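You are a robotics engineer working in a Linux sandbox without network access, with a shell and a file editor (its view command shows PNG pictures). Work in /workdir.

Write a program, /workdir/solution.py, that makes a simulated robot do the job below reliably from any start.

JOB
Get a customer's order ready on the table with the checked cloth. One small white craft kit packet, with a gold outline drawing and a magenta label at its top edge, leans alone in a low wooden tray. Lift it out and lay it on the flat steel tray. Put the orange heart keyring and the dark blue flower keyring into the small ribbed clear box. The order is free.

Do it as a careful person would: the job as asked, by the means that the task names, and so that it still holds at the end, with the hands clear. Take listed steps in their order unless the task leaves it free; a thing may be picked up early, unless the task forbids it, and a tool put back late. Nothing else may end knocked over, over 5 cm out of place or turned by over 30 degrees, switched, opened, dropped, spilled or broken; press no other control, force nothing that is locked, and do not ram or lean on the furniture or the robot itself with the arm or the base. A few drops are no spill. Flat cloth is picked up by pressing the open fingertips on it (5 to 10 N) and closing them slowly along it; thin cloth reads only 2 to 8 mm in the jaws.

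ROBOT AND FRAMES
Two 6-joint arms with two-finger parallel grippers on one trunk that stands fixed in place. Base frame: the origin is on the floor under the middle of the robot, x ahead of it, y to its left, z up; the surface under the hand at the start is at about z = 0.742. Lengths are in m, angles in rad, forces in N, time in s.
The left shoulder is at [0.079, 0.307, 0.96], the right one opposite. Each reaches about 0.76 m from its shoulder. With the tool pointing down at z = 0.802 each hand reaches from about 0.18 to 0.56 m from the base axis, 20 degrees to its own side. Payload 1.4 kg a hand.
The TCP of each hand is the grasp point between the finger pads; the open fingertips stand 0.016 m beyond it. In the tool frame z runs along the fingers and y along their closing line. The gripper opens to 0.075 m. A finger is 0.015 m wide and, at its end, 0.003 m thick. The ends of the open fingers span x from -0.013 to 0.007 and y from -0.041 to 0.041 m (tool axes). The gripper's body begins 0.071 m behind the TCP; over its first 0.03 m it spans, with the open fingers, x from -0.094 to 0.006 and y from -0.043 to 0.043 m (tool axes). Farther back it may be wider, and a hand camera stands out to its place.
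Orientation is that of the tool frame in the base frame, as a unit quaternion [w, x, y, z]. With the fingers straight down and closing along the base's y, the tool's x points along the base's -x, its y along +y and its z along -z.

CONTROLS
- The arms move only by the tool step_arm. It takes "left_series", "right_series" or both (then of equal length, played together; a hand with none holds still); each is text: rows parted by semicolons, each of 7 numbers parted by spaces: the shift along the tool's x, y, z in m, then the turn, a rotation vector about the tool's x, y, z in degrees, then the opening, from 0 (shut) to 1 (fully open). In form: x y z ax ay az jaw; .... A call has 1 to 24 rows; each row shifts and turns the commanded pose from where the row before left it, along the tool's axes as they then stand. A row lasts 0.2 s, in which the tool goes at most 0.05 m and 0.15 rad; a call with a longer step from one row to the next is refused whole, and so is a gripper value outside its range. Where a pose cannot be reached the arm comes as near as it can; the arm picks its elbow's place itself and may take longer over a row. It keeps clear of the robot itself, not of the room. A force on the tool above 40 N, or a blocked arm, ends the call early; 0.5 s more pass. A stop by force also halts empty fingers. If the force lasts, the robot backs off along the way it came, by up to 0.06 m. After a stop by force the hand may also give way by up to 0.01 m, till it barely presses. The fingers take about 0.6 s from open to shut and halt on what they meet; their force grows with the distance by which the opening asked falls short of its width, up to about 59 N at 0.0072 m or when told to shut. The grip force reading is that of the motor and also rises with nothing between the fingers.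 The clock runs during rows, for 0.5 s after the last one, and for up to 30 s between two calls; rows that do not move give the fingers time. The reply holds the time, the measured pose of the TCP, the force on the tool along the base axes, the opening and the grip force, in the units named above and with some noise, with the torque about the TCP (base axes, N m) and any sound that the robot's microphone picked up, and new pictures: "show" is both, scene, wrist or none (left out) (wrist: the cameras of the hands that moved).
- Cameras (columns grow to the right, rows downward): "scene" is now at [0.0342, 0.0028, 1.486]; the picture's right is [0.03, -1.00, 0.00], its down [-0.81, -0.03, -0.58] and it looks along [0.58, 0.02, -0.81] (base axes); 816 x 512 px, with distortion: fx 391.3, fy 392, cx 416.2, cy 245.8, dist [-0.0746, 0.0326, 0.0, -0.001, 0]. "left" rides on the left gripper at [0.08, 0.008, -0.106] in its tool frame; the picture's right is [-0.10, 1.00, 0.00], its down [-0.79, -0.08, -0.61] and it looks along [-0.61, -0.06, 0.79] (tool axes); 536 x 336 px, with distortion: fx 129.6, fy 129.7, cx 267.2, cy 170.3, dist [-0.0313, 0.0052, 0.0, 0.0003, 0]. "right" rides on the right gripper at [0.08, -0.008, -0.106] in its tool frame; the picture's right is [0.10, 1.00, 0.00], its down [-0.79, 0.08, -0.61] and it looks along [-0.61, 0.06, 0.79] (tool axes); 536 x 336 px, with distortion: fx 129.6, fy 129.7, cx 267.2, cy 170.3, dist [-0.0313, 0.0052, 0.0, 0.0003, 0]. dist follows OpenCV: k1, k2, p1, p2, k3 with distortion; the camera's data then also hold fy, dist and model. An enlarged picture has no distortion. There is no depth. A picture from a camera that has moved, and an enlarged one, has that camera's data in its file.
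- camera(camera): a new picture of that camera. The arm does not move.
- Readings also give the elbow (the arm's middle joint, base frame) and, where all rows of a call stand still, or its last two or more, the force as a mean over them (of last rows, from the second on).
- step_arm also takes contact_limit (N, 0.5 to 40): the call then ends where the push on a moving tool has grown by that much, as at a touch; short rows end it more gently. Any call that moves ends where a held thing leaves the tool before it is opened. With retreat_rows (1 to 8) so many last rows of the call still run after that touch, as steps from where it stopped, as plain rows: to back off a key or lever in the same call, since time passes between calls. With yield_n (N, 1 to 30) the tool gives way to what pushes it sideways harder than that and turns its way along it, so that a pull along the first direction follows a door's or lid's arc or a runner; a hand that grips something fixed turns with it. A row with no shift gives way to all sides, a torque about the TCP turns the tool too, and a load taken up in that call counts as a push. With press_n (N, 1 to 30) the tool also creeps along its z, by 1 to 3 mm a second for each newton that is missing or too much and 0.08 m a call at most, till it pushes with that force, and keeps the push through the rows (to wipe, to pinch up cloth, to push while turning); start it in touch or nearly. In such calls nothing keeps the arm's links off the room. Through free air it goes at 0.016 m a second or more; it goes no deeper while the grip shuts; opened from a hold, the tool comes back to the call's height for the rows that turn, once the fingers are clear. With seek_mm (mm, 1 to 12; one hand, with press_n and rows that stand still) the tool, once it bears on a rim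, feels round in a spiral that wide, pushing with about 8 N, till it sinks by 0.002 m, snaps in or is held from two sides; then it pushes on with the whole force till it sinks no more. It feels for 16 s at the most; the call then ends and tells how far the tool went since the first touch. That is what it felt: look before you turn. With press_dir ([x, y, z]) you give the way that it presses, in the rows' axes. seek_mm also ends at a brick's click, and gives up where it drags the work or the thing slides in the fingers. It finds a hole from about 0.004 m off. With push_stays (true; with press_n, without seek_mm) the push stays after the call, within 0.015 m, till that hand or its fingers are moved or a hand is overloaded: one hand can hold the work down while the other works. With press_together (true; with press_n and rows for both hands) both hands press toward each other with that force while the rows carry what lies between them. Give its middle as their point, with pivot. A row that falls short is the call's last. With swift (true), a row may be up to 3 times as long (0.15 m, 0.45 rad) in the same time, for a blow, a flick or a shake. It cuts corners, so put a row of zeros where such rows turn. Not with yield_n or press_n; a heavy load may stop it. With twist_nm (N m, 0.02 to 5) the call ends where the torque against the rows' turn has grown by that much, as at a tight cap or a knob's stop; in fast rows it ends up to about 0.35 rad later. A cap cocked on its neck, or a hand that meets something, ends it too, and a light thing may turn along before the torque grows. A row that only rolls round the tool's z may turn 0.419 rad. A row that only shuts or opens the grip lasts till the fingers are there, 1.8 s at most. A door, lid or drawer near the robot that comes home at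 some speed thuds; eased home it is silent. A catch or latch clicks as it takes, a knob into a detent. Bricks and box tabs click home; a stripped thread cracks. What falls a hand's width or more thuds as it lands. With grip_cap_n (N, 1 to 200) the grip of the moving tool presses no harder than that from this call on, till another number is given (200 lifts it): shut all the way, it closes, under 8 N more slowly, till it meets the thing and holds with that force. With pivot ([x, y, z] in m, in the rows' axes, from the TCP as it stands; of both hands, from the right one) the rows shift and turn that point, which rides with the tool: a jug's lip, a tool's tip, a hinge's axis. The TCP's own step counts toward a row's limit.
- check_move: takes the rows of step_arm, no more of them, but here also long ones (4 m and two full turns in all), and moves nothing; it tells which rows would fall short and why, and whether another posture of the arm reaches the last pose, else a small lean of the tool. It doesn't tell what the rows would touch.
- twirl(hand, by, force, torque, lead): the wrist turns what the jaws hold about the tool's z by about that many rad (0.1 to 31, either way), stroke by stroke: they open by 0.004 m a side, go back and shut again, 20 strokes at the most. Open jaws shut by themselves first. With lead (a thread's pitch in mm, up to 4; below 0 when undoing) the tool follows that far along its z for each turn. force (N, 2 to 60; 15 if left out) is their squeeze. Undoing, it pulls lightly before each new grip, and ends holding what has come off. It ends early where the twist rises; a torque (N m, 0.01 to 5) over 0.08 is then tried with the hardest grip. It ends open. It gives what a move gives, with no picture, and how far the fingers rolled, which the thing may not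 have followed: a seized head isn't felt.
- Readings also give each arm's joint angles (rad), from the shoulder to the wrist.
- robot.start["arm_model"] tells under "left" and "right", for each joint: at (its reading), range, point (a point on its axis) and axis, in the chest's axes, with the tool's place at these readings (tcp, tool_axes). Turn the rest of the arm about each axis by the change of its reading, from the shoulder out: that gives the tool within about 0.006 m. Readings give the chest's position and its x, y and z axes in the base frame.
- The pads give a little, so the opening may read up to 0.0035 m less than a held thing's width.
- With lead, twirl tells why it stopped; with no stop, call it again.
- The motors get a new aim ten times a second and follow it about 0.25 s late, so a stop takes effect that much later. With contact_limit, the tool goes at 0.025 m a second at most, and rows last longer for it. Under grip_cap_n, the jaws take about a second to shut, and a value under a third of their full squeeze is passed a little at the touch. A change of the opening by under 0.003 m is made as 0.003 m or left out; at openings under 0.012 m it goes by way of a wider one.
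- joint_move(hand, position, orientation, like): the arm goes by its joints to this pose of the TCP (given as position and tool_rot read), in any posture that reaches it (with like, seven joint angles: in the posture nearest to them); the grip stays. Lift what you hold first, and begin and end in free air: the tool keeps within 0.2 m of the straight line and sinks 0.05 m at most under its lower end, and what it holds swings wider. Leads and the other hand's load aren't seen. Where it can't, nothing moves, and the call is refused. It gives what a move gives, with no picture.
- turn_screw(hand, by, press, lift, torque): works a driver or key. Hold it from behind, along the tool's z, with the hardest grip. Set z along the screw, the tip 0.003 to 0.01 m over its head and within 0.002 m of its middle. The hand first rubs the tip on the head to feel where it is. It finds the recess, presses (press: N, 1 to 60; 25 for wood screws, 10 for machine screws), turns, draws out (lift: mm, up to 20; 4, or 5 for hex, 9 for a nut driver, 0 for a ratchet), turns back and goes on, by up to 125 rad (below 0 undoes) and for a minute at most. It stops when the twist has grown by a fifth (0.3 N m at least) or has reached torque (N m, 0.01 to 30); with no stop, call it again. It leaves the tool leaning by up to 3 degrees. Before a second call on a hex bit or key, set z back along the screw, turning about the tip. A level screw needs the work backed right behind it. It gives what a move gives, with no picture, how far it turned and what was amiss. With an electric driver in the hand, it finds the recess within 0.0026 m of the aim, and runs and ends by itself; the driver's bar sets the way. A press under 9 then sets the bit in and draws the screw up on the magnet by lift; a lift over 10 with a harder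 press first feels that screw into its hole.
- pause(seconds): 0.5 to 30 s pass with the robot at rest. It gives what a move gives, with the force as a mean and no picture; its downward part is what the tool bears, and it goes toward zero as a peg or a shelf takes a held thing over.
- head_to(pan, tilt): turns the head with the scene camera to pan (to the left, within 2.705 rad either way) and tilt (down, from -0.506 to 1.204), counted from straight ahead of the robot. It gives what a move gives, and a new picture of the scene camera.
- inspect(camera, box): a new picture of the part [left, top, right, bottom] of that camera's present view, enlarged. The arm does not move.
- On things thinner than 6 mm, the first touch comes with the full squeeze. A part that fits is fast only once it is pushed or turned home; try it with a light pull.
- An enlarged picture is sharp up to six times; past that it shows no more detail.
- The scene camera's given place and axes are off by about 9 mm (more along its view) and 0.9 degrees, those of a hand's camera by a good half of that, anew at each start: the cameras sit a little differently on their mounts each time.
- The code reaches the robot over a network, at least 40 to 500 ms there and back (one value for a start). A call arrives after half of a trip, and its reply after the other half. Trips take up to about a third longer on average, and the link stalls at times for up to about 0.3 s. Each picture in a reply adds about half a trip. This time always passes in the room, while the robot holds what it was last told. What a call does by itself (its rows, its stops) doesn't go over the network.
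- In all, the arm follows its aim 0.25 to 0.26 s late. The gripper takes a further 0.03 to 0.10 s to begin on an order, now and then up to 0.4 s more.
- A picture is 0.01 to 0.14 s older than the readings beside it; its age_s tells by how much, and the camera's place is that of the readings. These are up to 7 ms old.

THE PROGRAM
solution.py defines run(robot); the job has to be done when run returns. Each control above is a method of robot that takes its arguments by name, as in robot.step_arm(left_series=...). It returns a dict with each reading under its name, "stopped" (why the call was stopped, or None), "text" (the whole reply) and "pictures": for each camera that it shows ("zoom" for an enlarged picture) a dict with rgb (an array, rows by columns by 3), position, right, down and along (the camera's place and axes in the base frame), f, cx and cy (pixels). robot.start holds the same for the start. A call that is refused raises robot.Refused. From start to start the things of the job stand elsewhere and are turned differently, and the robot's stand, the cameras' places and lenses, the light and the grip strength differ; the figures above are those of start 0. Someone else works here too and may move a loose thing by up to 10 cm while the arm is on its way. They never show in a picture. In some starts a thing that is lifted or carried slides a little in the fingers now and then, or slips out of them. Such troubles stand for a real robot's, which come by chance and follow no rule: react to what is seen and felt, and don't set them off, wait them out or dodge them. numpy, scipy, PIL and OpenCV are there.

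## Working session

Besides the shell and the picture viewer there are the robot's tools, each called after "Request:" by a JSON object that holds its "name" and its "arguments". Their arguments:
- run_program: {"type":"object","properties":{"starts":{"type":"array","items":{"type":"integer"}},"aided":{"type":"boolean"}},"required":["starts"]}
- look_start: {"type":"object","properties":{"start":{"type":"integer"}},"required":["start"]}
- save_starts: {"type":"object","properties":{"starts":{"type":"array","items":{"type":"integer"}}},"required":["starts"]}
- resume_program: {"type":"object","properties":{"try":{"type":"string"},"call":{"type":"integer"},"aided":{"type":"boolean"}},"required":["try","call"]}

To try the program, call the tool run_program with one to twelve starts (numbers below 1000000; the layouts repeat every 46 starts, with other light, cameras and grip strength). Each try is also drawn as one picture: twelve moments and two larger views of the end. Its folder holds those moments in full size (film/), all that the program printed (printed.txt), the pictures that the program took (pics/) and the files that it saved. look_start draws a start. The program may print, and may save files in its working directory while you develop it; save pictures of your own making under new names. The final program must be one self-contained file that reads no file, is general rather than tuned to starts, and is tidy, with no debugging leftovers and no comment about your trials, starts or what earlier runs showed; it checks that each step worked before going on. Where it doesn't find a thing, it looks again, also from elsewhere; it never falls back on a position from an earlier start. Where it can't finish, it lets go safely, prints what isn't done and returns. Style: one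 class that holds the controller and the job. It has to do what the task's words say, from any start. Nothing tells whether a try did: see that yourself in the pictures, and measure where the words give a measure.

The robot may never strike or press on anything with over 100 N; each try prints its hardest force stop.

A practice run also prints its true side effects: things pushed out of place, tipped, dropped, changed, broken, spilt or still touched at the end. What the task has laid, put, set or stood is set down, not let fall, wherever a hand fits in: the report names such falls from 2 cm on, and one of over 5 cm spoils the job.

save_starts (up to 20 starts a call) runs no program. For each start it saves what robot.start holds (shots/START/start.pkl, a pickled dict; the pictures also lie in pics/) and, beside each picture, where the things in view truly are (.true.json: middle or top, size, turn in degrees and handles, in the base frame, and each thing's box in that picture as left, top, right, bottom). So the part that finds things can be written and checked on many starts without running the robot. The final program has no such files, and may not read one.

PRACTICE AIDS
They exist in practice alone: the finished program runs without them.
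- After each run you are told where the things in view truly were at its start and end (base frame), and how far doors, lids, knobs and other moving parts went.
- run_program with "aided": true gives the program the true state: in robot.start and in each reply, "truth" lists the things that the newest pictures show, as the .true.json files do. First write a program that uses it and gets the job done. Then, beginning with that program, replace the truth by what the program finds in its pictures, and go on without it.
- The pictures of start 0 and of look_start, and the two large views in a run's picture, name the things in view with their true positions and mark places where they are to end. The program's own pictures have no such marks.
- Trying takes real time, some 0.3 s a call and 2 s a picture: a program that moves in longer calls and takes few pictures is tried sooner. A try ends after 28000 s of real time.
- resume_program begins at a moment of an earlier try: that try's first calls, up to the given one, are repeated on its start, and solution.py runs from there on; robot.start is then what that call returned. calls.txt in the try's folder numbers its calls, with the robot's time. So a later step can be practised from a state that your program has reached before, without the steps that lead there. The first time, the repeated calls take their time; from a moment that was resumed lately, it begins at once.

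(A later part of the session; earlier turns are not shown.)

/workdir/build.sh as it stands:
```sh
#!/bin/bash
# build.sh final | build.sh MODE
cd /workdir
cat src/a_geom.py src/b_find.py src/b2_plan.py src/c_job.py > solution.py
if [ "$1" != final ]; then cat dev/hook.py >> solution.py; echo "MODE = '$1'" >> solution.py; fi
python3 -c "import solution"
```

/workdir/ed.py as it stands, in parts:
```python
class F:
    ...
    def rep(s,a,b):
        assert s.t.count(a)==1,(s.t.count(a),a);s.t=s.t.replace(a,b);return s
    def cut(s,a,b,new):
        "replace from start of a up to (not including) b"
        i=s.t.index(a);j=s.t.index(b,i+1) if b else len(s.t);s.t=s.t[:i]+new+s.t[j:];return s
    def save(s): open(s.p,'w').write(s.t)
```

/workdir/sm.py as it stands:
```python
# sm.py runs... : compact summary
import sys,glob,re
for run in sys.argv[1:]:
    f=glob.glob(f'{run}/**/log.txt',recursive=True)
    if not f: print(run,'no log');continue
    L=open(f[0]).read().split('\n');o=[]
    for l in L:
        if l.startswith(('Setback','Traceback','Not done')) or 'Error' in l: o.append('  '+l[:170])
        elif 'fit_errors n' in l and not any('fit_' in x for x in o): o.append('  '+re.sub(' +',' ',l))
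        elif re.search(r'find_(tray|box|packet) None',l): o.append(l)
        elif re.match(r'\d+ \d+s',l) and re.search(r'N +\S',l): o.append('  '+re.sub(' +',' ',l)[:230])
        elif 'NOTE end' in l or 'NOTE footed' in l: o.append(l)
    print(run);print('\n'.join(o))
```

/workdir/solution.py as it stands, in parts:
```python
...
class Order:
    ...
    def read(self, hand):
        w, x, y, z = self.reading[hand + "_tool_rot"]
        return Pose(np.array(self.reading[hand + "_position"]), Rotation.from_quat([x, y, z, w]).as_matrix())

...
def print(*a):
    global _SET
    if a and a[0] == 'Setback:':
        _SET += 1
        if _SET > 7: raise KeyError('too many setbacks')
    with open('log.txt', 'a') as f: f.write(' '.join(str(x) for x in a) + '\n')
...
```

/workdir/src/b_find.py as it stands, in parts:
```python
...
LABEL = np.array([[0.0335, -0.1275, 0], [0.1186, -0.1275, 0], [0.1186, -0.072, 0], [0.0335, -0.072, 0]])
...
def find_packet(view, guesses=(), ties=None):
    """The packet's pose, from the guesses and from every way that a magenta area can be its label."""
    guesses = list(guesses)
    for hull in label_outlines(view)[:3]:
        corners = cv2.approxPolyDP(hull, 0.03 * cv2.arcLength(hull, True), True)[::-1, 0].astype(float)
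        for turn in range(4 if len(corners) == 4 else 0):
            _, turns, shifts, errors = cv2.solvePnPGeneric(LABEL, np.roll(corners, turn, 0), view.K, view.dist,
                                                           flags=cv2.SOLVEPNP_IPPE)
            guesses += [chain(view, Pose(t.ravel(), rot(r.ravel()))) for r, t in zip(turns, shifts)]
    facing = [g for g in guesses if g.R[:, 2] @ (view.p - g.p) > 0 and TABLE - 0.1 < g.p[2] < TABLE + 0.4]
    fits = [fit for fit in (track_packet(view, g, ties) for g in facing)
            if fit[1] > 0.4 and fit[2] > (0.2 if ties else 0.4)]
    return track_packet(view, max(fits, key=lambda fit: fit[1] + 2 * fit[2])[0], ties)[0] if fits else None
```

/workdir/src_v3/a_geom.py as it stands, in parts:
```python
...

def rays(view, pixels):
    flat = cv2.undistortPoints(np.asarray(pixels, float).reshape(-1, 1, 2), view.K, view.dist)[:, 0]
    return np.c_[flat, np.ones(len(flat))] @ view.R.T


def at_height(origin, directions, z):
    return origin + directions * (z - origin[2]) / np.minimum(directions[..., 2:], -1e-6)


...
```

Request:
{"name": "run_program", "arguments": {"starts": [152,154,156,157], "aided": true}}

```text
start 152: the program ran to its end; ended at 130 s after 94 calls; force stops 0; side effects: none; picture: runs/027_start152/film.png
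truly, at the start (base frame, m): bird small batik kit middle [0.579, 0.217, 0.827], turned 180.0 degrees; bun tray middle [0.55, 0.0, 0.751], turned 180.0 degrees; heart keyring middle [0.426, -0.189, 0.745], turned -107.0 degrees; ribbed clear box middle [0.45, -0.279, 0.767], turned -83.0 degrees; flower keyring middle [0.573, -0.149, 0.745], turned 160.0 degrees; wooden small kit tray middle [0.56, 0.22, 0.82], turned 180.0 degrees; heart keyring middle [0.738, -0.136, 0.949], turned -141.0 degrees
truly, at the end (base frame, m): bird small batik kit middle [0.579, 0.217, 0.827], turned 180.0 degrees; bun tray middle [0.55, 0.0, 0.751], turned 180.0 degrees; heart keyring middle [0.451, -0.374, 0.749], turned 145.0 degrees; ribbed clear box middle [0.46, -0.37, 0.767], turned -85.0 degrees; flower keyring middle [0.456, -0.371, 0.756], turned 97.0 degrees; star keyring middle [0.785, -0.194, 0.949], turned -141.0 degrees; heart keyring middle [0.738, -0.136, 0.949], turned -141.0 degrees; flower keyring middle [0.828, -0.25, 0.949], turned -141.0 degrees; pegboard stand middle [0.806, -0.205, 1.06], turned 129.0 degrees; wooden small kit tray middle [0.56, 0.22, 0.82], turned 180.0 degrees; star keyring middle [0.739, -0.138, 1.169], turned -141.0 degrees; heart keyring middle [0.828, -0.248, 1.169], turned -141.0 degrees; star keyring middle [0.875, -0.306, 1.169], turned -141.0 degrees

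start 154: the program ran to its end; ended at 168 s after 90 calls; force stops 0; side effects: none; picture: runs/027_start154/film.png
truly, at the start (base frame, m): bird small batik kit middle [0.58, 0.267, 0.827], turned 180.0 degrees; bun tray middle [0.55, 0.05, 0.751], turned 180.0 degrees; heart keyring middle [0.417, -0.154, 0.745], turned 46.0 degrees; ribbed clear box middle [0.503, -0.297, 0.767], turned -67.0 degrees; flower keyring middle [0.577, -0.117, 0.745], turned -107.0 degrees; wooden small kit tray middle [0.56, 0.27, 0.82], turned 180.0 degrees
truly, at the end (base frame, m): bird small batik kit middle [0.58, 0.267, 0.827], turned 180.0 degrees; bun tray middle [0.55, 0.05, 0.751], turned 180.0 degrees; heart keyring middle [0.497, -0.3, 0.749], turned 114.0 degrees; ribbed clear box middle [0.503, -0.297, 0.767], turned -67.0 degrees; flower keyring middle [0.511, -0.307, 0.755], turned -103.0 degrees; star keyring middle [0.785, -0.144, 0.949], turned -141.0 degrees; heart keyring middle [0.738, -0.086, 0.949], turned -141.0 degrees; flower keyring middle [0.828, -0.2, 0.949], turned -141.0 degrees; pegboard stand middle [0.806, -0.155, 1.06], turned 129.0 degrees; wooden small kit tray middle [0.56, 0.27, 0.82], turned 180.0 degrees; star keyring middle [0.739, -0.088, 1.169], turned -141.0 degrees; heart keyring middle [0.828, -0.198, 1.169], turned -141.0 degrees

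start 156: the program ran to its end; ended at 125 s after 81 calls; force stops 0; side effects: none; picture: runs/027_start156/film.png
truly, at the start (base frame, m): bird small batik kit middle [0.53, 0.267, 0.827], turned 180.0 degrees; bun tray middle [0.5, 0.05, 0.751], turned 180.0 degrees; heart keyring middle [0.368, -0.133, 0.745], turned 98.0 degrees; ribbed clear box middle [0.515, -0.278, 0.767], turned -17.0 degrees; flower keyring middle [0.454, -0.107, 0.745], turned -126.0 degrees; wooden small kit tray middle [0.51, 0.27, 0.82], turned 180.0 degrees; heart keyring middle [0.688, -0.086, 0.949], turned -141.0 degrees; wooden big kit tray middle [0.685, 0.565, 1.03], turned 180.0 degrees; flower large batik kit middle [0.685, 0.519, 1.111], turned 180.0 degrees; fish large batik kit middle [0.685, 0.527, 1.106], turned 180.0 degrees; turtle large batik kit middle [0.685, 0.51, 1.119], turned 180.0 degrees; butterfly large batik kit middle [0.685, 0.536, 1.104], turned 180.0 degrees; star keyring middle [0.735, -0.144, 0.949], turned -141.0 degrees; star keyring middle [0.689, -0.088, 1.169], turned -141.0 degrees
truly, at the end (base frame, m): bird small batik kit middle [0.53, 0.267, 0.827], turned 180.0 degrees; bun tray middle [0.5, 0.05, 0.751], turned 180.0 degrees; heart keyring middle [0.513, -0.284, 0.749], turned 165.0 degrees; ribbed clear box middle [0.515, -0.278, 0.767], turned -17.0 degrees; flower keyring middle [0.514, -0.278, 0.756], turned -17.0 degrees; star keyring middle [0.735, -0.144, 0.949], turned -141.0 degrees; heart keyring middle [0.688, -0.086, 0.949], turned -141.0 degrees; flower keyring middle [0.778, -0.2, 0.949], turned -141.0 degrees; wooden small kit tray middle [0.51, 0.27, 0.82], turned 180.0 degrees; pegboard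 stand middle [0.756, -0.155, 1.06], turned 129.0 degrees; wooden big kit tray middle [0.685, 0.565, 1.03], turned 180.0 degrees; star keyring middle [0.689, -0.088, 1.169], turned -141.0 degrees; heart keyring middle [0.778, -0.198, 1.169], turned -141.0 degrees; flower large batik kit middle [0.685, 0.519, 1.111], turned 180.0 degrees; fish large batik kit middle [0.685, 0.527, 1.106], turned 180.0 degrees; turtle large batik kit middle [0.685, 0.51, 1.119], turned 180.0 degrees

start 157: the program ran to its end; ended at 137 s after 88 calls; force stops 0; side effects: none; picture: runs/027_start157/film.png
truly, at the start (base frame, m): bird small batik kit middle [0.53, 0.267, 0.827], turned 180.0 degrees; bun tray middle [0.5, 0.05, 0.751], turned 180.0 degrees; heart keyring middle [0.379, -0.091, 0.745], turned 100.0 degrees; ribbed clear box middle [0.382, -0.228, 0.767], turned -176.0 degrees; flower keyring middle [0.545, -0.278, 0.745], turned -33.0 degrees; wooden small kit tray middle [0.51, 0.27, 0.82], turned 180.0 degrees; heart keyring middle [0.688, -0.086, 0.949], turned -141.0 degrees; wooden big kit tray middle [0.685, 0.565, 1.03], turned 180.0 degrees; turtle large batik kit middle [0.685, 0.51, 1.119], turned 180.0 degrees; flower large batik kit middle [0.685, 0.519, 1.111], turned 180.0 degrees; fish large batik kit middle [0.685, 0.527, 1.106], turned 180.0 degrees; butterfly large batik kit middle [0.685, 0.536, 1.104], turned 180.0 degrees; star keyring middle [0.735, -0.144, 0.949], turned -141.0 degrees; star keyring middle [0.689, -0.088, 1.169], turned -141.0 degrees
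truly, at the end (base frame, m): bird small batik kit middle [0.53, 0.267, 0.827], turned 180.0 degrees; bun tray middle [0.5, 0.05, 0.751], turned 180.0 degrees; heart keyring middle [0.375, -0.227, 0.749], turned 50.0 degrees; ribbed clear box middle [0.382, -0.228, 0.767], turned -176.0 degrees; flower keyring middle [0.378, -0.231, 0.756], turned -95.0 degrees; star keyring middle [0.735, -0.144, 0.949], turned -141.0 degrees; heart keyring middle [0.688, -0.086, 0.949], turned -141.0 degrees; flower keyring middle [0.778, -0.2, 0.949], turned -141.0 degrees; wooden small kit tray middle [0.51, 0.27, 0.82], turned 180.0 degrees; pegboard stand middle [0.756, -0.155, 1.06], turned 129.0 degrees; wooden big kit tray middle [0.685, 0.565, 1.03], turned 180.0 degrees; star keyring middle [0.689, -0.088, 1.169], turned -141.0 degrees; heart keyring middle [0.778, -0.198, 1.169], turned -141.0 degrees; butterfly large batik kit middle [0.685, 0.536, 1.104], turned 180.0 degrees; fish large batik kit middle [0.685, 0.527, 1.106], turned 180.0 degrees; flower large batik kit middle [0.685, 0.519, 1.111], turned 180.0 degrees
```

```bash
cd /workdir && ./build.sh final && wc -l solution.py && awk 'length>120{print FILENAME": "FNR": "length}' solution.py; python3 -m pyflakes solution.py 2>&1 | head; python3 - <<'E'
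import ast,re,collections
t=open('solution.py').read(); tree=ast.parse(t)
words=collections.Counter(re.findall(r'[A-Za-z_]\w*',t))
for n in ast.walk(tree):
    if isinstance(n,ast.FunctionDef) and words[n.name]<2: print('unused def',n.name)
    if isinstance(n,ast.Attribute) and isinstance(n.ctx,ast.Store) and len(re.findall(r'self\.'+n.attr+r'\b',t))<2: print('unused attr',n.attr)
for n in tree.body:
    if isinstance(n,ast.Assign):
        for x in n.targets:
            if isinstance(x,ast.Name) and words[x.id]<2: print('unused const',x.id)
for f in ast.walk(tree):
    if isinstance(f,ast.FunctionDef):
        st={n.id for n in ast.walk(f) if isinstance(n,ast.Name) and isinstance(n.ctx,ast.Store)}|{a.arg for a in f.args.args}
        ld={n.id for n in ast.walk(f) if isinstance(n,ast.Name) and isinstance(n.ctx,ast.Load)}
        if st-ld-{'_','self'}: print(f.name,st-ld-{'_','self'})
print([n.name for n in ast.walk(tree) if isinstance(n,ast.ClassDef)], re.findall(r'open\(|truth|pickle|start \d',t))
E
grep -n "#" solution.py | grep -v -- "-----" ; sed -n '/^def line_depths/,/^# -.*the keyrings/p' solution.py
```

```text
1251 solution.py
python3.13: No module named pyflakes
unused def rays
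unused def __init__
find_packet {'errors'}
['Order'] []
15:TABLE = 0.742                      # height of the cloth
16:CHECK = 0.0461                     # spacing of its lines
17:TRAY = (0.150, 0.100, 0.018)       # half length, half width, height
19:PACKET = (0.100, 0.1275, 0.007)    # half width, half length, thickness
20:TIP = 0.016                        # fingertips beyond the TCP
21:SPAN = 0.075                       # widest opening
22:DROP = 0.012                       # height over the table at which a keyring is let go in the box
23:JOINTS = [0, 1, 3, 4, 5, 6]        # the joints that move
24:SLACK = np.array([0.003, 0.010, 0.006, 0.004, 0.004, 0.004])   # by how much each trails its command
430:RING = 0.0105   # radius of a key ring
439:# Outlines lie about their centroids, with the ring on the x axis. A grip is the direction in which
440:# the jaws close (degrees), how far to the left of the centroid they do, the width there and a rating.
511:# Its frame lies in the middle of its face: x across it, y down from the top edge, z out of the face.
680:SMALL_THINGS = np.array([-0.02, -0.24, 0])   # the middle of the free cloth, from the steel tray
681:BERTH = 0.022                                # by how much the fingers open wider than a keyring
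682:PRESS = 0.024                                # how far under a surface the soft arm aims, to press with about 10 N
683:EDGE_ON = np.array([[1.0, 0, 0], [0, 0, 1], [0, -1, 0]])   # tool axes, in the packet's, that grip its top edge
686:# Blocks that the fingers keep out of, each with its middle from the steel tray and its size:
687:# the stands at the back, and the air off the table's near edge and off its right edge.
def line_depths(view, phase, centre, half):
    """Points on the cloth's lines, how bright each is beside its borders (0 black, 1 not there), and those."""
    points, ratios, borders = [], [], []
    for axis in (0, 1):
        lines = np.arange(np.ceil((centre[axis] - half - phase[axis]) / CHECK),
                          (centre[axis] + half - phase[axis]) / CHECK) * CHECK + phase[axis]
        along = centre[1 - axis] + np.arange(-half, half, 0.0015)
        along = along[np.abs(wrap(along - phase[1 - axis], CHECK)) > 0.003]
        spots = np.full((len(lines) * len(along), 1, 3), TABLE)
        spots[:, 0, axis], spots[:, 0, 1 - axis] = np.repeat(lines, len(along)), np.tile(along, len(lines))
        across = np.array([-6, -5, -1, -0.5, 0, 0.5, 1, 5, 6])[:, None] * np.eye(3)[axis] / 1000
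        colours, inside = sample(view, spots + across)
        grey = colours.mean(2)[inside.all(1)] + 1
        points.append(spots[inside.all(1), 0])
        borders.append(np.minimum(grey[:, :2].mean(1), grey[:, -2:].mean(1)))
        ratios.append(grey[:, 2:-2].min(1) / borders[-1])
    return np.concatenate(points), np.concatenate(ratios), np.concatenate(borders)


def outside(places, size, camera, points):
    """How far the sight lines to points on the table pass outside a block at each (x, y, yaw)."""
    half_ray = (camera - points)[:, :2] * size[2] / (camera[2] - TABLE) / 2
    cos, sin = np.cos(places[:, 2:]), np.sin(places[:, 2:])
    dx, dy = points[:, 0] + half_ray[:, 0] - places[:, :1], points[:, 1] + half_ray[:, 1] - places[:, 1:2]
    x, y = cos * dx + sin * dy, cos * dy - sin * dx
    rx, ry = cos * half_ray[:, 0] + sin * half_ray[:, 1], cos * half_ray[:, 1] - sin * half_ray[:, 0]
    sideways = (np.abs(x * ry - y * rx) - size[0] * np.abs(ry) - size[1] * np.abs(rx)) / (np.hypot(rx, ry) + 1e-9)
    return np.maximum(np.maximum(np.abs(x) - size[0] - np.abs(rx), np.abs(y) - size[1] - np.abs(ry)), sideways)


def block_score(size, camera, points, within, around, band):
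    """Scores places of a block by the marks of the points that it hides and of those next to it."""
    def score(places):
        gap = outside(places, size, camera, points)
        hidden = np.clip(0.5 - gap / 0.002, 0, 1)
        return hidden @ within + ((1 - hidden) * np.clip(1 - gap / band, 0, 1)) @ around
    return score


def find_tray(view, phase, centre, reach, known=None):
    """The steel tray as (x, y, yaw): the block of its size at which the cloth's lines end.

    A known place is kept if it fits nearly as well, since the packet may hide some of the tray's sides.
    """
    points, ratios, _ = line_depths(view, phase, centre, reach + 0.2)
    clear = ratios < 0.5
    spots, ends = points[clear], points[np.abs(np.convolve(clear, np.repeat([1, -1], 5), "same")) == 5]

    def score(places, band=0.005, every=1):
        on_border = np.clip(1 - np.abs(outside(places, TRAY, view.p, ends)) / band, 0, 1)
        return on_border.sum(1) - 0.1 * every * (outside(places, TRAY, view.p, spots[::every]) < -band).sum(1)

    place, _ = grid_search(lambda places: score(places, 0.012, 4), [*centre[:2], 0],
                           [reach, reach, 0.5], [0.007, 0.007, 0.07])
    place, best = grid_search(score, place, [0.009, 0.009, 0.06], [0.001, 0.001, 0.01])
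    if known is not None and (best < 8 or score(known[None])[0] > 0.5 * best):
        return known
    snug = block_score(TRAY, view.p, spots, -np.ones(len(spots)), np.ones(len(spots)), 0.010)
    return grid_search(snug, place, [0.008, 0.006, 0.02], [0.002, 0.002, 0.01])[0] if best >= 8 else None


def outline_score(view, phase, centre, z):
    """Scores places of the box by the edges in the picture that run along its sides at the height z.

    Points and directions in the plane are complex numbers here. The cloth's own lines are left out.
    """
    points = patch(centre, 0.11, z, 0.0005)
    dx, dy = np.gradient(ndimage.gaussian_filter(np.log(sample(view, points)[0].mean(2) + 10), 1.4), 0.5)
    off_lines = np.abs(wrap(at_height(view.p, points - view.p, TABLE)[..., :2] - phase, CHECK)).min(2) > 0.004
    grain = ndimage.gaussian_filter(off_lines * (dx + 1j * dy) ** 2 / (dx ** 2 + dy ** 2 + 1e-4), 2)
    outward = np.repeat([1, 1j, -1, -1j], 22)
    sides = outward * (BOX[0] - 0.0013 + 1j * np.tile(np.linspace(-0.032, 0.032, 22), 4))

    def score(places):
        turn = np.exp(1j * places[:, 2:])
        at = np.round(((places[:, :2] - points[0, 0, :2]) @ [[1], [1j]] + turn * sides) / 0.0005)
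        return (grain[at.real.astype(int), at.imag.astype(int)] / (turn * outward) ** 2).real.sum(1)
    return score


def find_box(view, phase, centre, reach):
    """The clear box as (x, y, yaw): the block of its size in which the cloth's lines look pale or are outshone."""
    points, ratios, borders = line_depths(view, phase, centre, reach + 0.16)
    clear, pale = ratios < 0.5, (ratios >= 0.5) & (ratios < 0.93)
    within, around = np.select([clear, pale], [-2.0, 1.0], 0.2), 1.0 * clear
    rough = block_score(BOX, view.p, points[::4], within[::4], around[::4], 0.02)
    place, _ = grid_search(rough, [*centre[:2], 0], [reach, reach, 0.6], [0.008, 0.008, 0.3])
    near = outside(place[None], BOX, view.p, points)[0] < 0.045
    lines = block_score(BOX, view.p, points[near], 0.25 * within[near], 0.25 * around[near], 0.008)
    rim, foot = (outline_score(view, phase, place, TABLE + height) for height in (BOX[2] - 0.0005, 0.002))
    for spans, steps in (([0.027, 0.027, 0.78], [0.003, 0.003, 0.078]), ([0.003, 0.003, 0.06], [0.001, 0.001, 0.01])):
        place, _ = grid_search(lambda places: lines(places) + rim(places) + foot(places), place, spans, steps)
    gap = outside(place[None], BOX, view.p, points)[0]
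    hidden, beside = gap < -0.002, (gap > 0.002) & (gap < 0.015)
    if hidden.sum() < 60 or beside.sum() < 30:
        return None
    milky = pale[hidden].mean() > 0.23 or np.median(borders[hidden]) > 1.2 * np.median(borders[beside])
    return place if milky and clear[hidden].mean() < 0.12 and clear[beside].mean() > 0.25 else None


# ---------------------------------------------------------------- the keyrings
```

```bash
cd /workdir && python3 - <<'E'
from ed import F
F('src/a_geom.py').cut('def rays(view, pixels):','def at_height','').save()
F('src/b_find.py').rep('''            _, turns, shifts, errors = cv2.solvePnPGeneric(LABEL, np.roll(corners, turn, 0), view.K, view.dist,
                                                           flags=cv2.SOLVEPNP_IPPE)
''','''            _, turns, shifts, _ = cv2.solvePnPGeneric(LABEL, np.roll(corners, turn, 0), view.K, view.dist,
                                                      flags=cv2.SOLVEPNP_IPPE)
''').rep('''    """Points on the cloth's lines, how bright each is beside its borders (0 black, 1 not there), and those."""
''','''    """Points on the cloth's lines, each with its share of its borders' brightness and with that brightness."""
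''').save()
E
./build.sh kp
```

```text
(no output)
```

Request:
{"name": "run_program", "arguments": {"starts": [158,159,160,161,162,163,164,165,166,167,168,169], "aided": true}}

```text
start 158: the program ran to its end; ended at 201 s after 121 calls; force stops 0; side effects: none; picture: runs/028_start158/film.png
truly, at the start (base frame, m): bird small batik kit middle [0.53, 0.317, 0.827], turned 180.0 degrees; bun tray middle [0.5, 0.1, 0.751], turned 180.0 degrees; heart keyring middle [0.369, -0.066, 0.745], turned -86.0 degrees; ribbed clear box middle [0.416, -0.234, 0.767], turned -26.0 degrees; flower keyring middle [0.509, -0.081, 0.745], turned -84.0 degrees; wooden small kit tray middle [0.51, 0.32, 0.82], turned 180.0 degrees; heart keyring middle [0.688, -0.036, 0.949], turned -141.0 degrees; star keyring middle [0.735, -0.094, 0.949], turned -141.0 degrees; star keyring middle [0.689, -0.038, 1.169], turned -141.0 degrees; wooden big kit tray middle [0.685, 0.615, 1.03], turned 180.0 degrees
truly, at the end (base frame, m): bird small batik kit middle [0.504, 0.091, 0.764], turned 90.0 degrees; bun tray middle [0.5, 0.1, 0.751], turned 180.0 degrees; heart keyring middle [0.414, -0.234, 0.749], turned -115.0 degrees; ribbed clear box middle [0.416, -0.234, 0.767], turned -26.0 degrees; flower keyring middle [0.418, -0.234, 0.755], turned -118.0 degrees; wooden small kit tray middle [0.51, 0.32, 0.82], turned 180.0 degrees; wooden big kit tray middle [0.685, 0.615, 1.03], turned 180.0 degrees; flower large batik kit middle [0.685, 0.569, 1.111], turned 180.0 degrees; turtle large batik kit middle [0.685, 0.56, 1.119], turned 180.0 degrees; fish large batik kit middle [0.685, 0.577, 1.106], turned 180.0 degrees; butterfly large batik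 kit middle [0.685, 0.586, 1.104], turned 180.0 degrees

start 159: the program ran to its end; ended at 228 s after 126 calls; force stops 0; side effects: none; picture: runs/028_start159/film.png
truly, at the start (base frame, m): bird small batik kit middle [0.58, 0.267, 0.827], turned 180.0 degrees; bun tray middle [0.55, 0.05, 0.751], turned 180.0 degrees; heart keyring middle [0.472, -0.129, 0.745], turned 52.0 degrees; ribbed clear box middle [0.531, -0.282, 0.767], turned -173.0 degrees; flower keyring middle [0.6, -0.146, 0.745], turned -96.0 degrees; wooden small kit tray middle [0.56, 0.27, 0.82], turned 180.0 degrees
truly, at the end (base frame, m): bird small batik kit middle [0.56, 0.044, 0.764], turned 89.0 degrees; bun tray middle [0.549, 0.05, 0.751], turned 180.0 degrees; heart keyring middle [0.531, -0.288, 0.749], turned -173.0 degrees; ribbed clear box middle [0.531, -0.284, 0.767], turned -174.0 degrees; flower keyring middle [0.534, -0.297, 0.755], turned -126.0 degrees; wooden small kit tray middle [0.56, 0.27, 0.82], turned 180.0 degrees

start 160: the program ran to its end; ended at 204 s after 119 calls; force stops 0; side effects: none; picture: runs/028_start160/film.png
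truly, at the start (base frame, m): bird small batik kit middle [0.53, 0.267, 0.827], turned 180.0 degrees; bun tray middle [0.5, 0.05, 0.751], turned 180.0 degrees; heart keyring middle [0.388, -0.271, 0.745], turned 46.0 degrees; ribbed clear box middle [0.524, -0.213, 0.767], turned -80.0 degrees; flower keyring middle [0.553, -0.111, 0.745], turned -158.0 degrees; wooden small kit tray middle [0.51, 0.27, 0.82], turned 180.0 degrees; heart keyring middle [0.688, -0.086, 0.949], turned -141.0 degrees; wooden big kit tray middle [0.685, 0.565, 1.03], turned 180.0 degrees; star keyring middle [0.689, -0.088, 1.169], turned -141.0 degrees; flower large batik kit middle [0.685, 0.519, 1.111], turned 180.0 degrees; fish large batik kit middle [0.685, 0.527, 1.106], turned 180.0 degrees; turtle large batik kit middle [0.685, 0.51, 1.119], turned 180.0 degrees; butterfly large batik kit middle [0.685, 0.536, 1.104], turned 180.0 degrees; star keyring middle [0.735, -0.144, 0.949], turned -141.0 degrees
truly, at the end (base frame, m): bird small batik kit middle [0.498, 0.04, 0.764], turned 91.0 degrees; bun tray middle [0.5, 0.05, 0.751], turned 180.0 degrees; heart keyring middle [0.52, -0.22, 0.749], turned -171.0 degrees; ribbed clear box middle [0.523, -0.215, 0.767], turned -80.0 degrees; flower keyring middle [0.522, -0.217, 0.756], turned 140.0 degrees; wooden small kit tray middle [0.51, 0.27, 0.82], turned 180.0 degrees; wooden big kit tray middle [0.685, 0.565, 1.03], turned 180.0 degrees; fish large batik kit middle [0.685, 0.527, 1.106], turned 180.0 degrees; butterfly large batik kit middle [0.685, 0.536, 1.104], turned 180.0 degrees; flower large batik kit middle [0.685, 0.519, 1.111], turned 180.0 degrees; turtle large batik kit middle [0.685, 0.51, 1.119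], turned 180.0 degrees

start 161: the program ran to its end; ended at 205 s after 121 calls; force stops 0; side effects: none; picture: runs/028_start161/film.png
truly, at the start (base frame, m): bird small batik kit middle [0.529, 0.217, 0.827], turned 180.0 degrees; bun tray middle [0.5, 0.0, 0.751], turned 180.0 degrees; heart keyring middle [0.401, -0.239, 0.745], turned -11.0 degrees; ribbed clear box middle [0.529, -0.316, 0.767], turned 102.0 degrees; flower keyring middle [0.45, -0.146, 0.745], turned 114.0 degrees; wooden small kit tray middle [0.51, 0.22, 0.82], turned 180.0 degrees; heart keyring middle [0.688, -0.136, 0.949], turned -141.0 degrees; wooden big kit tray middle [0.685, 0.515, 1.03], turned 180.0 degrees; flower large batik kit middle [0.685, 0.469, 1.111], turned 180.0 degrees; fish large batik kit middle [0.685, 0.477, 1.106], turned 180.0 degrees; butterfly large batik kit middle [0.685, 0.486, 1.104], turned 180.0 degrees; turtle large batik kit middle [0.685, 0.46, 1.119], turned 180.0 degrees; star keyring middle [0.735, -0.194, 0.949], turned -141.0 degrees; star keyring middle [0.689, -0.138, 1.169], turned -141.0 degrees
truly, at the end (base frame, m): bird small batik kit middle [0.501, -0.008, 0.764], turned 90.0 degrees; bun tray middle [0.5, 0.0, 0.751], turned 180.0 degrees; heart keyring middle [0.53, -0.317, 0.749], turned 10.0 degrees; ribbed clear box middle [0.529, -0.316, 0.767], turned 102.0 degrees; flower keyring middle [0.519, -0.328, 0.755], turned 155.0 degrees; wooden small kit tray middle [0.51, 0.22, 0.82], turned 180.0 degrees; wooden big kit tray middle [0.685, 0.515, 1.03], turned 180.0 degrees; butterfly large batik kit middle [0.685, 0.486, 1.104], turned 180.0 degrees; fish large batik kit middle [0.685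, 0.477, 1.106], turned 180.0 degrees; flower large batik kit middle [0.685, 0.469, 1.111], turned 180.0 degrees; turtle large batik kit middle [0.685, 0.46, 1.119], turned 180.0 degrees

start 162: the program ran to its end; ended at 201 s after 129 calls; force stops 0; side effects: none; picture: runs/028_start162/film.png
truly, at the start (base frame, m): bird small batik kit middle [0.53, 0.267, 0.827], turned 180.0 degrees; bun tray middle [0.5, 0.05, 0.751], turned 180.0 degrees; heart keyring middle [0.354, -0.154, 0.745], turned 174.0 degrees; ribbed clear box middle [0.518, -0.279, 0.767], turned 90.0 degrees; flower keyring middle [0.539, -0.178, 0.745], turned -92.0 degrees; wooden small kit tray middle [0.51, 0.27, 0.82], turned 180.0 degrees; heart keyring middle [0.688, -0.086, 0.949], turned -141.0 degrees; wooden big kit tray middle [0.685, 0.565, 1.03], turned 180.0 degrees; flower large batik kit middle [0.685, 0.519, 1.111], turned 180.0 degrees; turtle large batik kit middle [0.685, 0.51, 1.119], turned 180.0 degrees; fish large batik kit middle [0.685, 0.527, 1.106], turned 180.0 degrees; butterfly large batik kit middle [0.685, 0.536, 1.104], turned 180.0 degrees; star keyring middle [0.735, -0.144, 0.949], turned -141.0 degrees; star keyring middle [0.689, -0.088, 1.169], turned -141.0 degrees
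truly, at the end (base frame, m): bird small batik kit middle [0.496, 0.047, 0.761], turned 91.0 degrees; bun tray middle [0.498, 0.05, 0.751], turned -180.0 degrees; heart keyring middle [0.512, -0.284, 0.749], turned 136.0 degrees; ribbed clear box middle [0.518, -0.279, 0.767], turned 90.0 degrees; flower keyring middle [0.52, -0.283, 0.756], turned -96.0 degrees; wooden small kit tray middle [0.51, 0.27, 0.82], turned -180.0 degrees; wooden big kit tray middle [0.685, 0.565, 1.03], turned 180.0 degrees

start 163: the program ran to its end; ended at 249 s after 148 calls; force stops 0; side effects: none; picture: runs/028_start163/film.png
truly, at the start (base frame, m): bird small batik kit middle [0.53, 0.267, 0.827], turned 180.0 degrees; bun tray middle [0.5, 0.05, 0.751], turned 180.0 degrees; heart keyring middle [0.397, -0.1, 0.745], turned 66.0 degrees; ribbed clear box middle [0.496, -0.271, 0.767], turned -70.0 degrees; flower keyring middle [0.536, -0.106, 0.745], turned -161.0 degrees; wooden small kit tray middle [0.51, 0.27, 0.82], turned 180.0 degrees; heart keyring middle [0.688, -0.086, 0.949], turned -141.0 degrees; wooden big kit tray middle [0.685, 0.565, 1.03], turned 180.0 degrees; star keyring middle [0.689, -0.088, 1.169], turned -141.0 degrees; flower large batik kit middle [0.685, 0.519, 1.111], turned 180.0 degrees; fish large batik kit middle [0.685, 0.527, 1.106], turned 180.0 degrees; star keyring middle [0.735, -0.144, 0.949], turned -141.0 degrees; butterfly large batik kit middle [0.685, 0.536, 1.104], turned 180.0 degrees; turtle large batik kit middle [0.685, 0.51, 1.119], turned 180.0 degrees
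truly, at the end (base frame, m): bird small batik kit middle [0.504, 0.047, 0.761], turned 92.0 degrees; bun tray middle [0.498, 0.05, 0.751], turned 180.0 degrees; heart keyring middle [0.496, -0.277, 0.749], turned -159.0 degrees; ribbed clear box middle [0.496, -0.272, 0.767], turned -70.0 degrees; flower keyring middle [0.5, -0.28, 0.756], turned -105.0 degrees; wooden small kit tray middle [0.51, 0.268, 0.82], turned 180.0 degrees; wooden big kit tray middle [0.685, 0.565, 1.03], turned 180.0 degrees; fish large batik kit middle [0.685, 0.527, 1.106], turned 180.0 degrees; butterfly large batik kit middle [0.685, 0.536, 1.104], turned 180.0 degrees; flower large batik kit middle [0.685, 0.519, 1.111], turned 180.0 degrees; turtle large batik kit middle [0.685, 0.51, 1.119], turned 180.0 degrees

start 164: the program ran to its end; ended at 276 s after 156 calls; force stops 0; side effects: none; picture: runs/028_start164/film.png
truly, at the start (base frame, m): bird small batik kit middle [0.53, 0.317, 0.827], turned 180.0 degrees; bun tray middle [0.5, 0.1, 0.751], turned 180.0 degrees; heart keyring middle [0.412, -0.061, 0.745], turned 83.0 degrees; ribbed clear box middle [0.533, -0.22, 0.767], turned -5.0 degrees; flower keyring middle [0.498, -0.064, 0.745], turned 148.0 degrees; wooden small kit tray middle [0.51, 0.32, 0.82], turned 180.0 degrees; heart keyring middle [0.688, -0.036, 0.949], turned -141.0 degrees; star keyring middle [0.735, -0.094, 0.949], turned -141.0 degrees; star keyring middle [0.689, -0.038, 1.169], turned -141.0 degrees; wooden big kit tray middle [0.685, 0.615, 1.03], turned 180.0 degrees
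truly, at the end (base frame, m): bird small batik kit middle [0.51, 0.096, 0.761], turned 91.0 degrees; bun tray middle [0.5, 0.1, 0.751], turned 180.0 degrees; heart keyring middle [0.533, -0.215, 0.749], turned -5.0 degrees; ribbed clear box middle [0.533, -0.219, 0.767], turned -5.0 degrees; flower keyring middle [0.53, -0.211, 0.756], turned 50.0 degrees; wooden small kit tray middle [0.51, 0.32, 0.82], turned 180.0 degrees; wooden big kit tray middle [0.685, 0.615, 1.03], turned 180.0 degrees; flower large batik kit middle [0.685, 0.569, 1.111], turned 180.0 degrees; turtle large batik kit middle [0.685, 0.56, 1.119], turned 180.0 degrees; fish large batik kit middle [0.685, 0.577, 1.106], turned 180.0 degrees; butterfly large batik kit middle [0.685, 0.586, 1.104], turned 180.0 degrees

start 165: the program ran to its end; ended at 184 s after 125 calls; force stops 0; side effects: none; picture: runs/028_start165/film.png
truly, at the start (base frame, m): bird small batik kit middle [0.48, 0.267, 0.827], turned 180.0 degrees; bun tray middle [0.45, 0.05, 0.751], turned 180.0 degrees; heart keyring middle [0.369, -0.131, 0.745], turned -119.0 degrees; ribbed clear box middle [0.383, -0.282, 0.767], turned 113.0 degrees; flower keyring middle [0.474, -0.107, 0.745], turned 155.0 degrees; wooden small kit tray middle [0.46, 0.27, 0.82], turned 180.0 degrees; heart keyring middle [0.638, -0.086, 0.949], turned -141.0 degrees; wooden big kit tray middle [0.635, 0.565, 1.03], turned 180.0 degrees; star keyring middle [0.685, -0.144, 0.949], turned -141.0 degrees; star keyring middle [0.639, -0.088, 1.169], turned -141.0 degrees; flower large batik kit middle [0.635, 0.519, 1.111], turned 180.0 degrees; fish large batik kit middle [0.635, 0.527, 1.106], turned 180.0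 degrees; turtle large batik kit middle [0.635, 0.51, 1.119], turned 180.0 degrees; butterfly large batik kit middle [0.635, 0.536, 1.104], turned 180.0 degrees; pegboard stand middle [0.706, -0.155, 1.06], turned 129.0 degrees; flower keyring middle [0.728, -0.2, 0.949], turned -141.0 degrees
truly, at the end (base frame, m): bird small batik kit middle [0.46, 0.044, 0.764], turned 89.0 degrees; bun tray middle [0.449, 0.05, 0.751], turned 180.0 degrees; heart keyring middle [0.38, -0.284, 0.749], turned -68.0 degrees; ribbed clear box middle [0.383, -0.282, 0.767], turned 113.0 degrees; flower keyring middle [0.38, -0.286, 0.756], turned 117.0 degrees; wooden small kit tray middle [0.46, 0.27, 0.82], turned 180.0 degrees; wooden big kit tray middle [0.635, 0.565, 1.03], turned 180.0 degrees; fish large batik kit middle [0.635, 0.527, 1.106], turned 180.0 degrees; flower large batik kit middle [0.635, 0.519, 1.111], turned 180.0 degrees; butterfly large batik kit middle [0.635, 0.536, 1.104], turned 180.0 degrees; turtle large batik kit middle [0.635, 0.51, 1.119], turned 180.0 degrees; framed drawing middle [0.7, 0.325, 0.93], turned 118.0 degrees

start 166: the program ran to its end; ended at 193 s after 121 calls; force stops 0; side effects: none; picture: runs/028_start166/film.png
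truly, at the start (base frame, m): bird small batik kit middle [0.53, 0.267, 0.827], turned 180.0 degrees; bun tray middle [0.5, 0.05, 0.751], turned 180.0 degrees; heart keyring middle [0.351, -0.115, 0.745], turned -176.0 degrees; ribbed clear box middle [0.457, -0.303, 0.767], turned 20.0 degrees; flower keyring middle [0.513, -0.146, 0.745], turned -60.0 degrees; wooden small kit tray middle [0.51, 0.27, 0.82], turned 180.0 degrees; heart keyring middle [0.688, -0.086, 0.949], turned -141.0 degrees; star keyring middle [0.735, -0.144, 0.949], turned -141.0 degrees; wooden big kit tray middle [0.685, 0.565, 1.03], turned 180.0 degrees; star keyring middle [0.689, -0.088, 1.169], turned -141.0 degrees; flower large batik kit middle [0.685, 0.519, 1.111], turned 180.0 degrees; fish large batik kit middle [0.685, 0.527, 1.106], turned 180.0 degrees; butterfly large batik kit middle [0.685, 0.536, 1.104], turned 180.0 degrees; turtle large batik kit middle [0.685, 0.51, 1.119], turned 180.0 degrees; pegboard stand middle [0.756, -0.155, 1.06], turned 129.0 degrees; flower keyring middle [0.778, -0.2, 0.949], turned -141.0 degrees
truly, at the end (base frame, m): bird small batik kit middle [0.499, 0.04, 0.764], turned 90.0 degrees; bun tray middle [0.5, 0.05, 0.751], turned 180.0 degrees; heart keyring middle [0.453, -0.302, 0.749], turned -72.0 degrees; ribbed clear box middle [0.457, -0.303, 0.767], turned 20.0 degrees; flower keyring middle [0.457, -0.303, 0.755], turned -74.0 degrees; wooden small kit tray middle [0.51, 0.27, 0.82], turned 180.0 degrees; wooden big kit tray middle [0.685, 0.565, 1.03], turned 180.0 degrees

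start 167: the program ran to its end; ended at 308 s after 164 calls; force stops 0; side effects: pegboard was pushed out of place; picture: runs/028_start167/film.png
truly, at the start (base frame, m): bird small batik kit middle [0.53, 0.267, 0.827], turned 180.0 degrees; bun tray middle [0.5, 0.05, 0.751], turned 180.0 degrees; heart keyring middle [0.411, -0.117, 0.745], turned -167.0 degrees; ribbed clear box middle [0.481, -0.272, 0.767], turned -1.0 degrees; flower keyring middle [0.545, -0.146, 0.745], turned -130.0 degrees; wooden small kit tray middle [0.51, 0.27, 0.82], turned 180.0 degrees; heart keyring middle [0.688, -0.086, 0.949], turned -141.0 degrees; wooden big kit tray middle [0.685, 0.565, 1.03], turned 180.0 degrees; flower large batik kit middle [0.685, 0.519, 1.111], turned 180.0 degrees; fish large batik kit middle [0.685, 0.527, 1.106], turned 180.0 degrees; turtle large batik kit middle [0.685, 0.51, 1.119], turned 180.0 degrees; butterfly large batik kit middle [0.685, 0.536, 1.104], turned 180.0 degrees; star keyring middle [0.735, -0.144, 0.949], turned -141.0 degrees; star keyring middle [0.689, -0.088, 1.169], turned -141.0 degrees
truly, at the end (base frame, m): bird small batik kit middle [0.498, 0.046, 0.761], turned 91.0 degrees; bun tray middle [0.499, 0.05, 0.751], turned 180.0 degrees; heart keyring middle [0.478, -0.271, 0.749], turned -91.0 degrees; ribbed clear box middle [0.481, -0.272, 0.767], turned -1.0 degrees; flower keyring middle [0.487, -0.282, 0.755], turned -129.0 degrees; wooden small kit tray middle [0.512, 0.272, 0.82], turned -179.0 degrees; wooden big kit tray middle [0.685, 0.565, 1.03], turned 180.0 degrees; fish large batik kit middle [0.685, 0.527, 1.106], turned 180.0 degrees; flower large batik kit middle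 [0.685, 0.519, 1.111], turned 180.0 degrees; butterfly large batik kit middle [0.685, 0.536, 1.104], turned 180.0 degrees; turtle large batik kit middle [0.685, 0.51, 1.119], turned 180.0 degrees

start 168: the program ran to its end; ended at 191 s after 118 calls; force stops 0; side effects: none; picture: runs/028_start168/film.png
truly, at the start (base frame, m): bird small batik kit middle [0.529, 0.217, 0.827], turned 180.0 degrees; bun tray middle [0.5, 0.0, 0.751], turned 180.0 degrees; heart keyring middle [0.366, -0.31, 0.745], turned 156.0 degrees; ribbed clear box middle [0.481, -0.328, 0.767], turned 144.0 degrees; flower keyring middle [0.508, -0.206, 0.745], turned -169.0 degrees; wooden small kit tray middle [0.51, 0.22, 0.82], turned 180.0 degrees; heart keyring middle [0.688, -0.136, 0.949], turned -141.0 degrees; wooden big kit tray middle [0.685, 0.515, 1.03], turned 180.0 degrees; star keyring middle [0.689, -0.138, 1.169], turned -141.0 degrees; fish large batik kit middle [0.685, 0.477, 1.106], turned 180.0 degrees; flower large batik kit middle [0.685, 0.469, 1.111], turned 180.0 degrees; butterfly large batik kit middle [0.685, 0.486, 1.104], turned 180.0 degrees; turtle large batik kit middle [0.685, 0.46, 1.119], turned 180.0 degrees; star keyring middle [0.735, -0.194, 0.949], turned -141.0 degrees; pegboard stand middle [0.756, -0.205, 1.06], turned 129.0 degrees
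truly, at the end (base frame, m): bird small batik kit middle [0.51, -0.016, 0.759], turned 89.0 degrees; bun tray middle [0.5, 0.0, 0.751], turned 180.0 degrees; heart keyring middle [0.478, -0.332, 0.749], turned 97.0 degrees; ribbed clear box middle [0.48, -0.329, 0.767], turned 144.0 degrees; flower keyring middle [0.481, -0.331, 0.756], turned -125.0 degrees; wooden small kit tray middle [0.51, 0.22, 0.82], turned 180.0 degrees; wooden big kit tray middle [0.685, 0.515, 1.03], turned 180.0 degrees; butterfly large batik kit middle [0.685, 0.486, 1.104], turned 180.0 degrees; fish large batik kit middle [0.685, 0.477, 1.106], turned 180.0 degrees; flower large batik kit middle [0.685, 0.469, 1.111], turned 180.0 degrees; turtle large batik kit middle [0.685, 0.46, 1.119], turned 180.0 degrees

start 169: the program ran to its end; ended at 225 s after 125 calls; force stops 0; side effects: none; picture: runs/028_start169/film.png
truly, at the start (base frame, m): bird small batik kit middle [0.58, 0.267, 0.827], turned 180.0 degrees; bun tray middle [0.55, 0.05, 0.751], turned 180.0 degrees; heart keyring middle [0.491, -0.127, 0.745], turned 68.0 degrees; ribbed clear box middle [0.516, -0.28, 0.767], turned -147.0 degrees; flower keyring middle [0.575, -0.112, 0.745], turned -176.0 degrees; wooden small kit tray middle [0.56, 0.27, 0.82], turned 180.0 degrees; heart keyring middle [0.738, -0.086, 0.949], turned -141.0 degrees
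truly, at the end (base frame, m): bird small batik kit middle [0.55, 0.041, 0.764], turned 90.0 degrees; bun tray middle [0.55, 0.05, 0.751], turned 180.0 degrees; heart keyring middle [0.513, -0.282, 0.749], turned 123.0 degrees; ribbed clear box middle [0.516, -0.28, 0.767], turned -147.0 degrees; flower keyring middle [0.519, -0.282, 0.756], turned 158.0 degrees; wooden small kit tray middle [0.56, 0.269, 0.82], turned 180.0 degrees
```

```bash
cd /workdir && python3 sm.py runs/028_* | grep -v -e fit_errors -e NOTE | cut -c1-170; grep -v -e fit_errors runs/028_start167/log.txt | cut -c1-190 | sed -n '/shows_in_box/,/push_up/p' | head -90
```

```text
runs/028_start158
runs/028_start159
runs/028_start160
runs/028_start161
runs/028_start162
runs/028_start163
  Setback: the fingers missed the dark blue flower keyring
runs/028_start164
  60 109s follow<rise<drop_charm r [500.5 -62.2 833.7] F [-2. -1. 0.] open 9.5 0N stopped in row 3 (right hand): the held thing left the tool; the commanded pose is now t
  Setback: the right hand was stopped: stopped in row 3 (right hand): the held thing left the tool; the commanded pose is now the measured one
  Setback: the fingers missed the dark blue flower keyring
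runs/028_start165
runs/028_start166
runs/028_start167
  Setback: the fingers missed the dark blue flower keyring
  Setback: the right hand can't reach that far
runs/028_start168
runs/028_start169
   shows_in_box True
43 82s follow<rise<park r [ 481.4 -269.7  871.6] F [ 1.  0. -2.] open 38.5 0N  
44 86s follow<travel<park r [ 200.1 -521.7  980.1] F [ 4. -5.  2.] open 38.5 0N  
   find_box [ 486.  -270.    -1.1]
   find_charm None
   find_charm flower[ 541.3 -136.5  315. ]
46 93s follow<travel<pick_charm r [ 538.4 -132.2  830.1] F [-10.  -4.   0.] open 60.5 0N  
   find_charm flower[ 542.2 -136.6  315. ]
49 96s follow<settle<pick_charm r [ 539.6 -132.9  775.3] F [5. 2. 0.] open 60.5 0N  
50 97s follow<settle<pick_charm r [ 536.8 -135.   770. ] F [-5. -3.  1.] open 60.5 0N  
51 98s follow<settle<pick_charm r [ 537.9 -133.8  770.5] F [ 7.  3. -2.] open 60.5 0N  
52 99s follow<settle<pick_charm r [ 538.4 -134.6  771.6] F [ 8.  3. -4.] open 60.5 0N  
   settled [-0.8 -1.  -1.8] [ 0.1  0.1 -0.2] q [ 21.  57.  67.  46. 107.  65.]
53 100s follow<pick_charm<stow r [ 540.8 -133.   762.3] F [-3. -2.  4.] open 60.5 0N  
54 105s grip<pick_charm<stow r [ 537.3 -135.2  761.2] F [-1. -0.  3.] open 0.0 6N  
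55 106s grip<pick_charm<stow r [ 539.2 -134.1  761.4] F [0. 0. 3.] open 12.0 0N  
Setback: the fingers missed the dark blue flower keyring
56 108s follow<rise<park r [ 537.1 -131.1  869. ] F [-7. -3. -2.] open 12.0 0N  
57 113s follow<travel<park r [ 196.8 -521.4  977.8] F [ 2. -1.  0.] open 12.0 0N  
   find_box [ 486.  -270.    -1.1]
   find_charm None
   find_charm flower[ 579.2 -197.6  327. ]
59 121s follow<travel<pick_charm r [ 572.3 -197.5  830.9] F [-2. -0.  1.] open 61.1 0N  
   find_charm flower[ 579.5 -197.8  327. ]
62 123s follow<settle<pick_charm r [ 570.9 -197.4  766.9] F [-5. -1.  3.] open 61.1 0N  
63 124s follow<settle<pick_charm r [ 571.  -199.   768.8] F [-3.  1. -2.] open 61.1 0N  
64 125s follow<settle<pick_charm r [ 577.2 -196.7  775.1] F [-5. -0. -1.] open 61.1 0N  
65 126s follow<settle<pick_charm r [ 573.6 -197.4  771.3] F [10.  2. -3.] open 61.1 0N  
   settled [-1.8  0.6 -2.2] [-0.   0.1  0.1] q [11. 56. 72. 30. 91.  8.]
66 128s follow<pick_charm<stow r [ 575.6 -198.5  761. ] F [-1.  0.  1.] open 61.0 0N  
67 130s grip<pick_charm<stow r [ 579.7 -199.7  761.8] F [-4. -1.  2.] open 39.4 18N  
68 131s follow<rise<drop_charm r [ 578.8 -199.9  837.6] F [ 6.  2. -2.] open 39.4 16N  
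69 133s follow<travel<drop_charm r [ 477.2 -269.5  838.2] F [ 7.  1. -1.] open 39.4 16N  
   find_box [ 486.  -270.    -1.1]
72 136s follow<settle<drop_charm r [ 481.8 -269.1  831. ] F [-2.  0.  3.] open 39.4 16N  
73 137s follow<settle<drop_charm r [ 476.8 -269.7  819.3] F [-9. -0.  1.] open 39.4 16N  
74 138s follow<settle<drop_charm r [ 482.9 -270.9  822.8] F [-1.  1. -4.] open 39.4 16N  
75 139s follow<settle<drop_charm r [ 484.7 -270.5  829.2] F [ 8.  1. -2.] open 39.4 16N  
   settled [ 2.2 -0.6  2.9] [-0.1 -0.4  0.4] q [ 3. 37. 89. 40. 89.  4.]
76 140s follow<drop_charm<stow r [ 482.2 -270.7  777.9] F [ 2. -1.  2.] open 39.4 16N  
77 142s grip<drop_charm<stow r [ 480.9 -269.7  776.3] F [3. 0. 0.] open 46.4 0N  
78 143s follow<drop_charm<stow r [ 480.7 -270.5  789.3] F [ 1.  0. -2.] open 46.4 0N  
79 144s grip<drop_charm<stow r [ 482.  -270.4  791.6] F [-1.  0. -2.] open 37.4 0N  
80 146s follow<drop_charm<stow r [ 480.8 -270.2  856.1] F [-5.  0. -2.] open 34.4 0N  
   shows_in_box True
83 148s follow<rise<park r [ 481.2 -270.3  872.6] F [-1. -0. -3.] open 34.4 0N  
84 152s follow<travel<park r [ 197.5 -520.5  977.9] F [ 3. -4.  0.] open 34.4 0N  
   find_tray [502.  53.   0.]
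   find_packet [532.2 268.2 828.2] [89.5 37.2] [100.  94.]
   find_packet [532.9 268.5 827. ] [89.5 37.1] [100.  95.]
88 158s follow<travel<push_up l [515.  331.8 920.9] F [-3. -0. -0.] open 0.0 44N  
```

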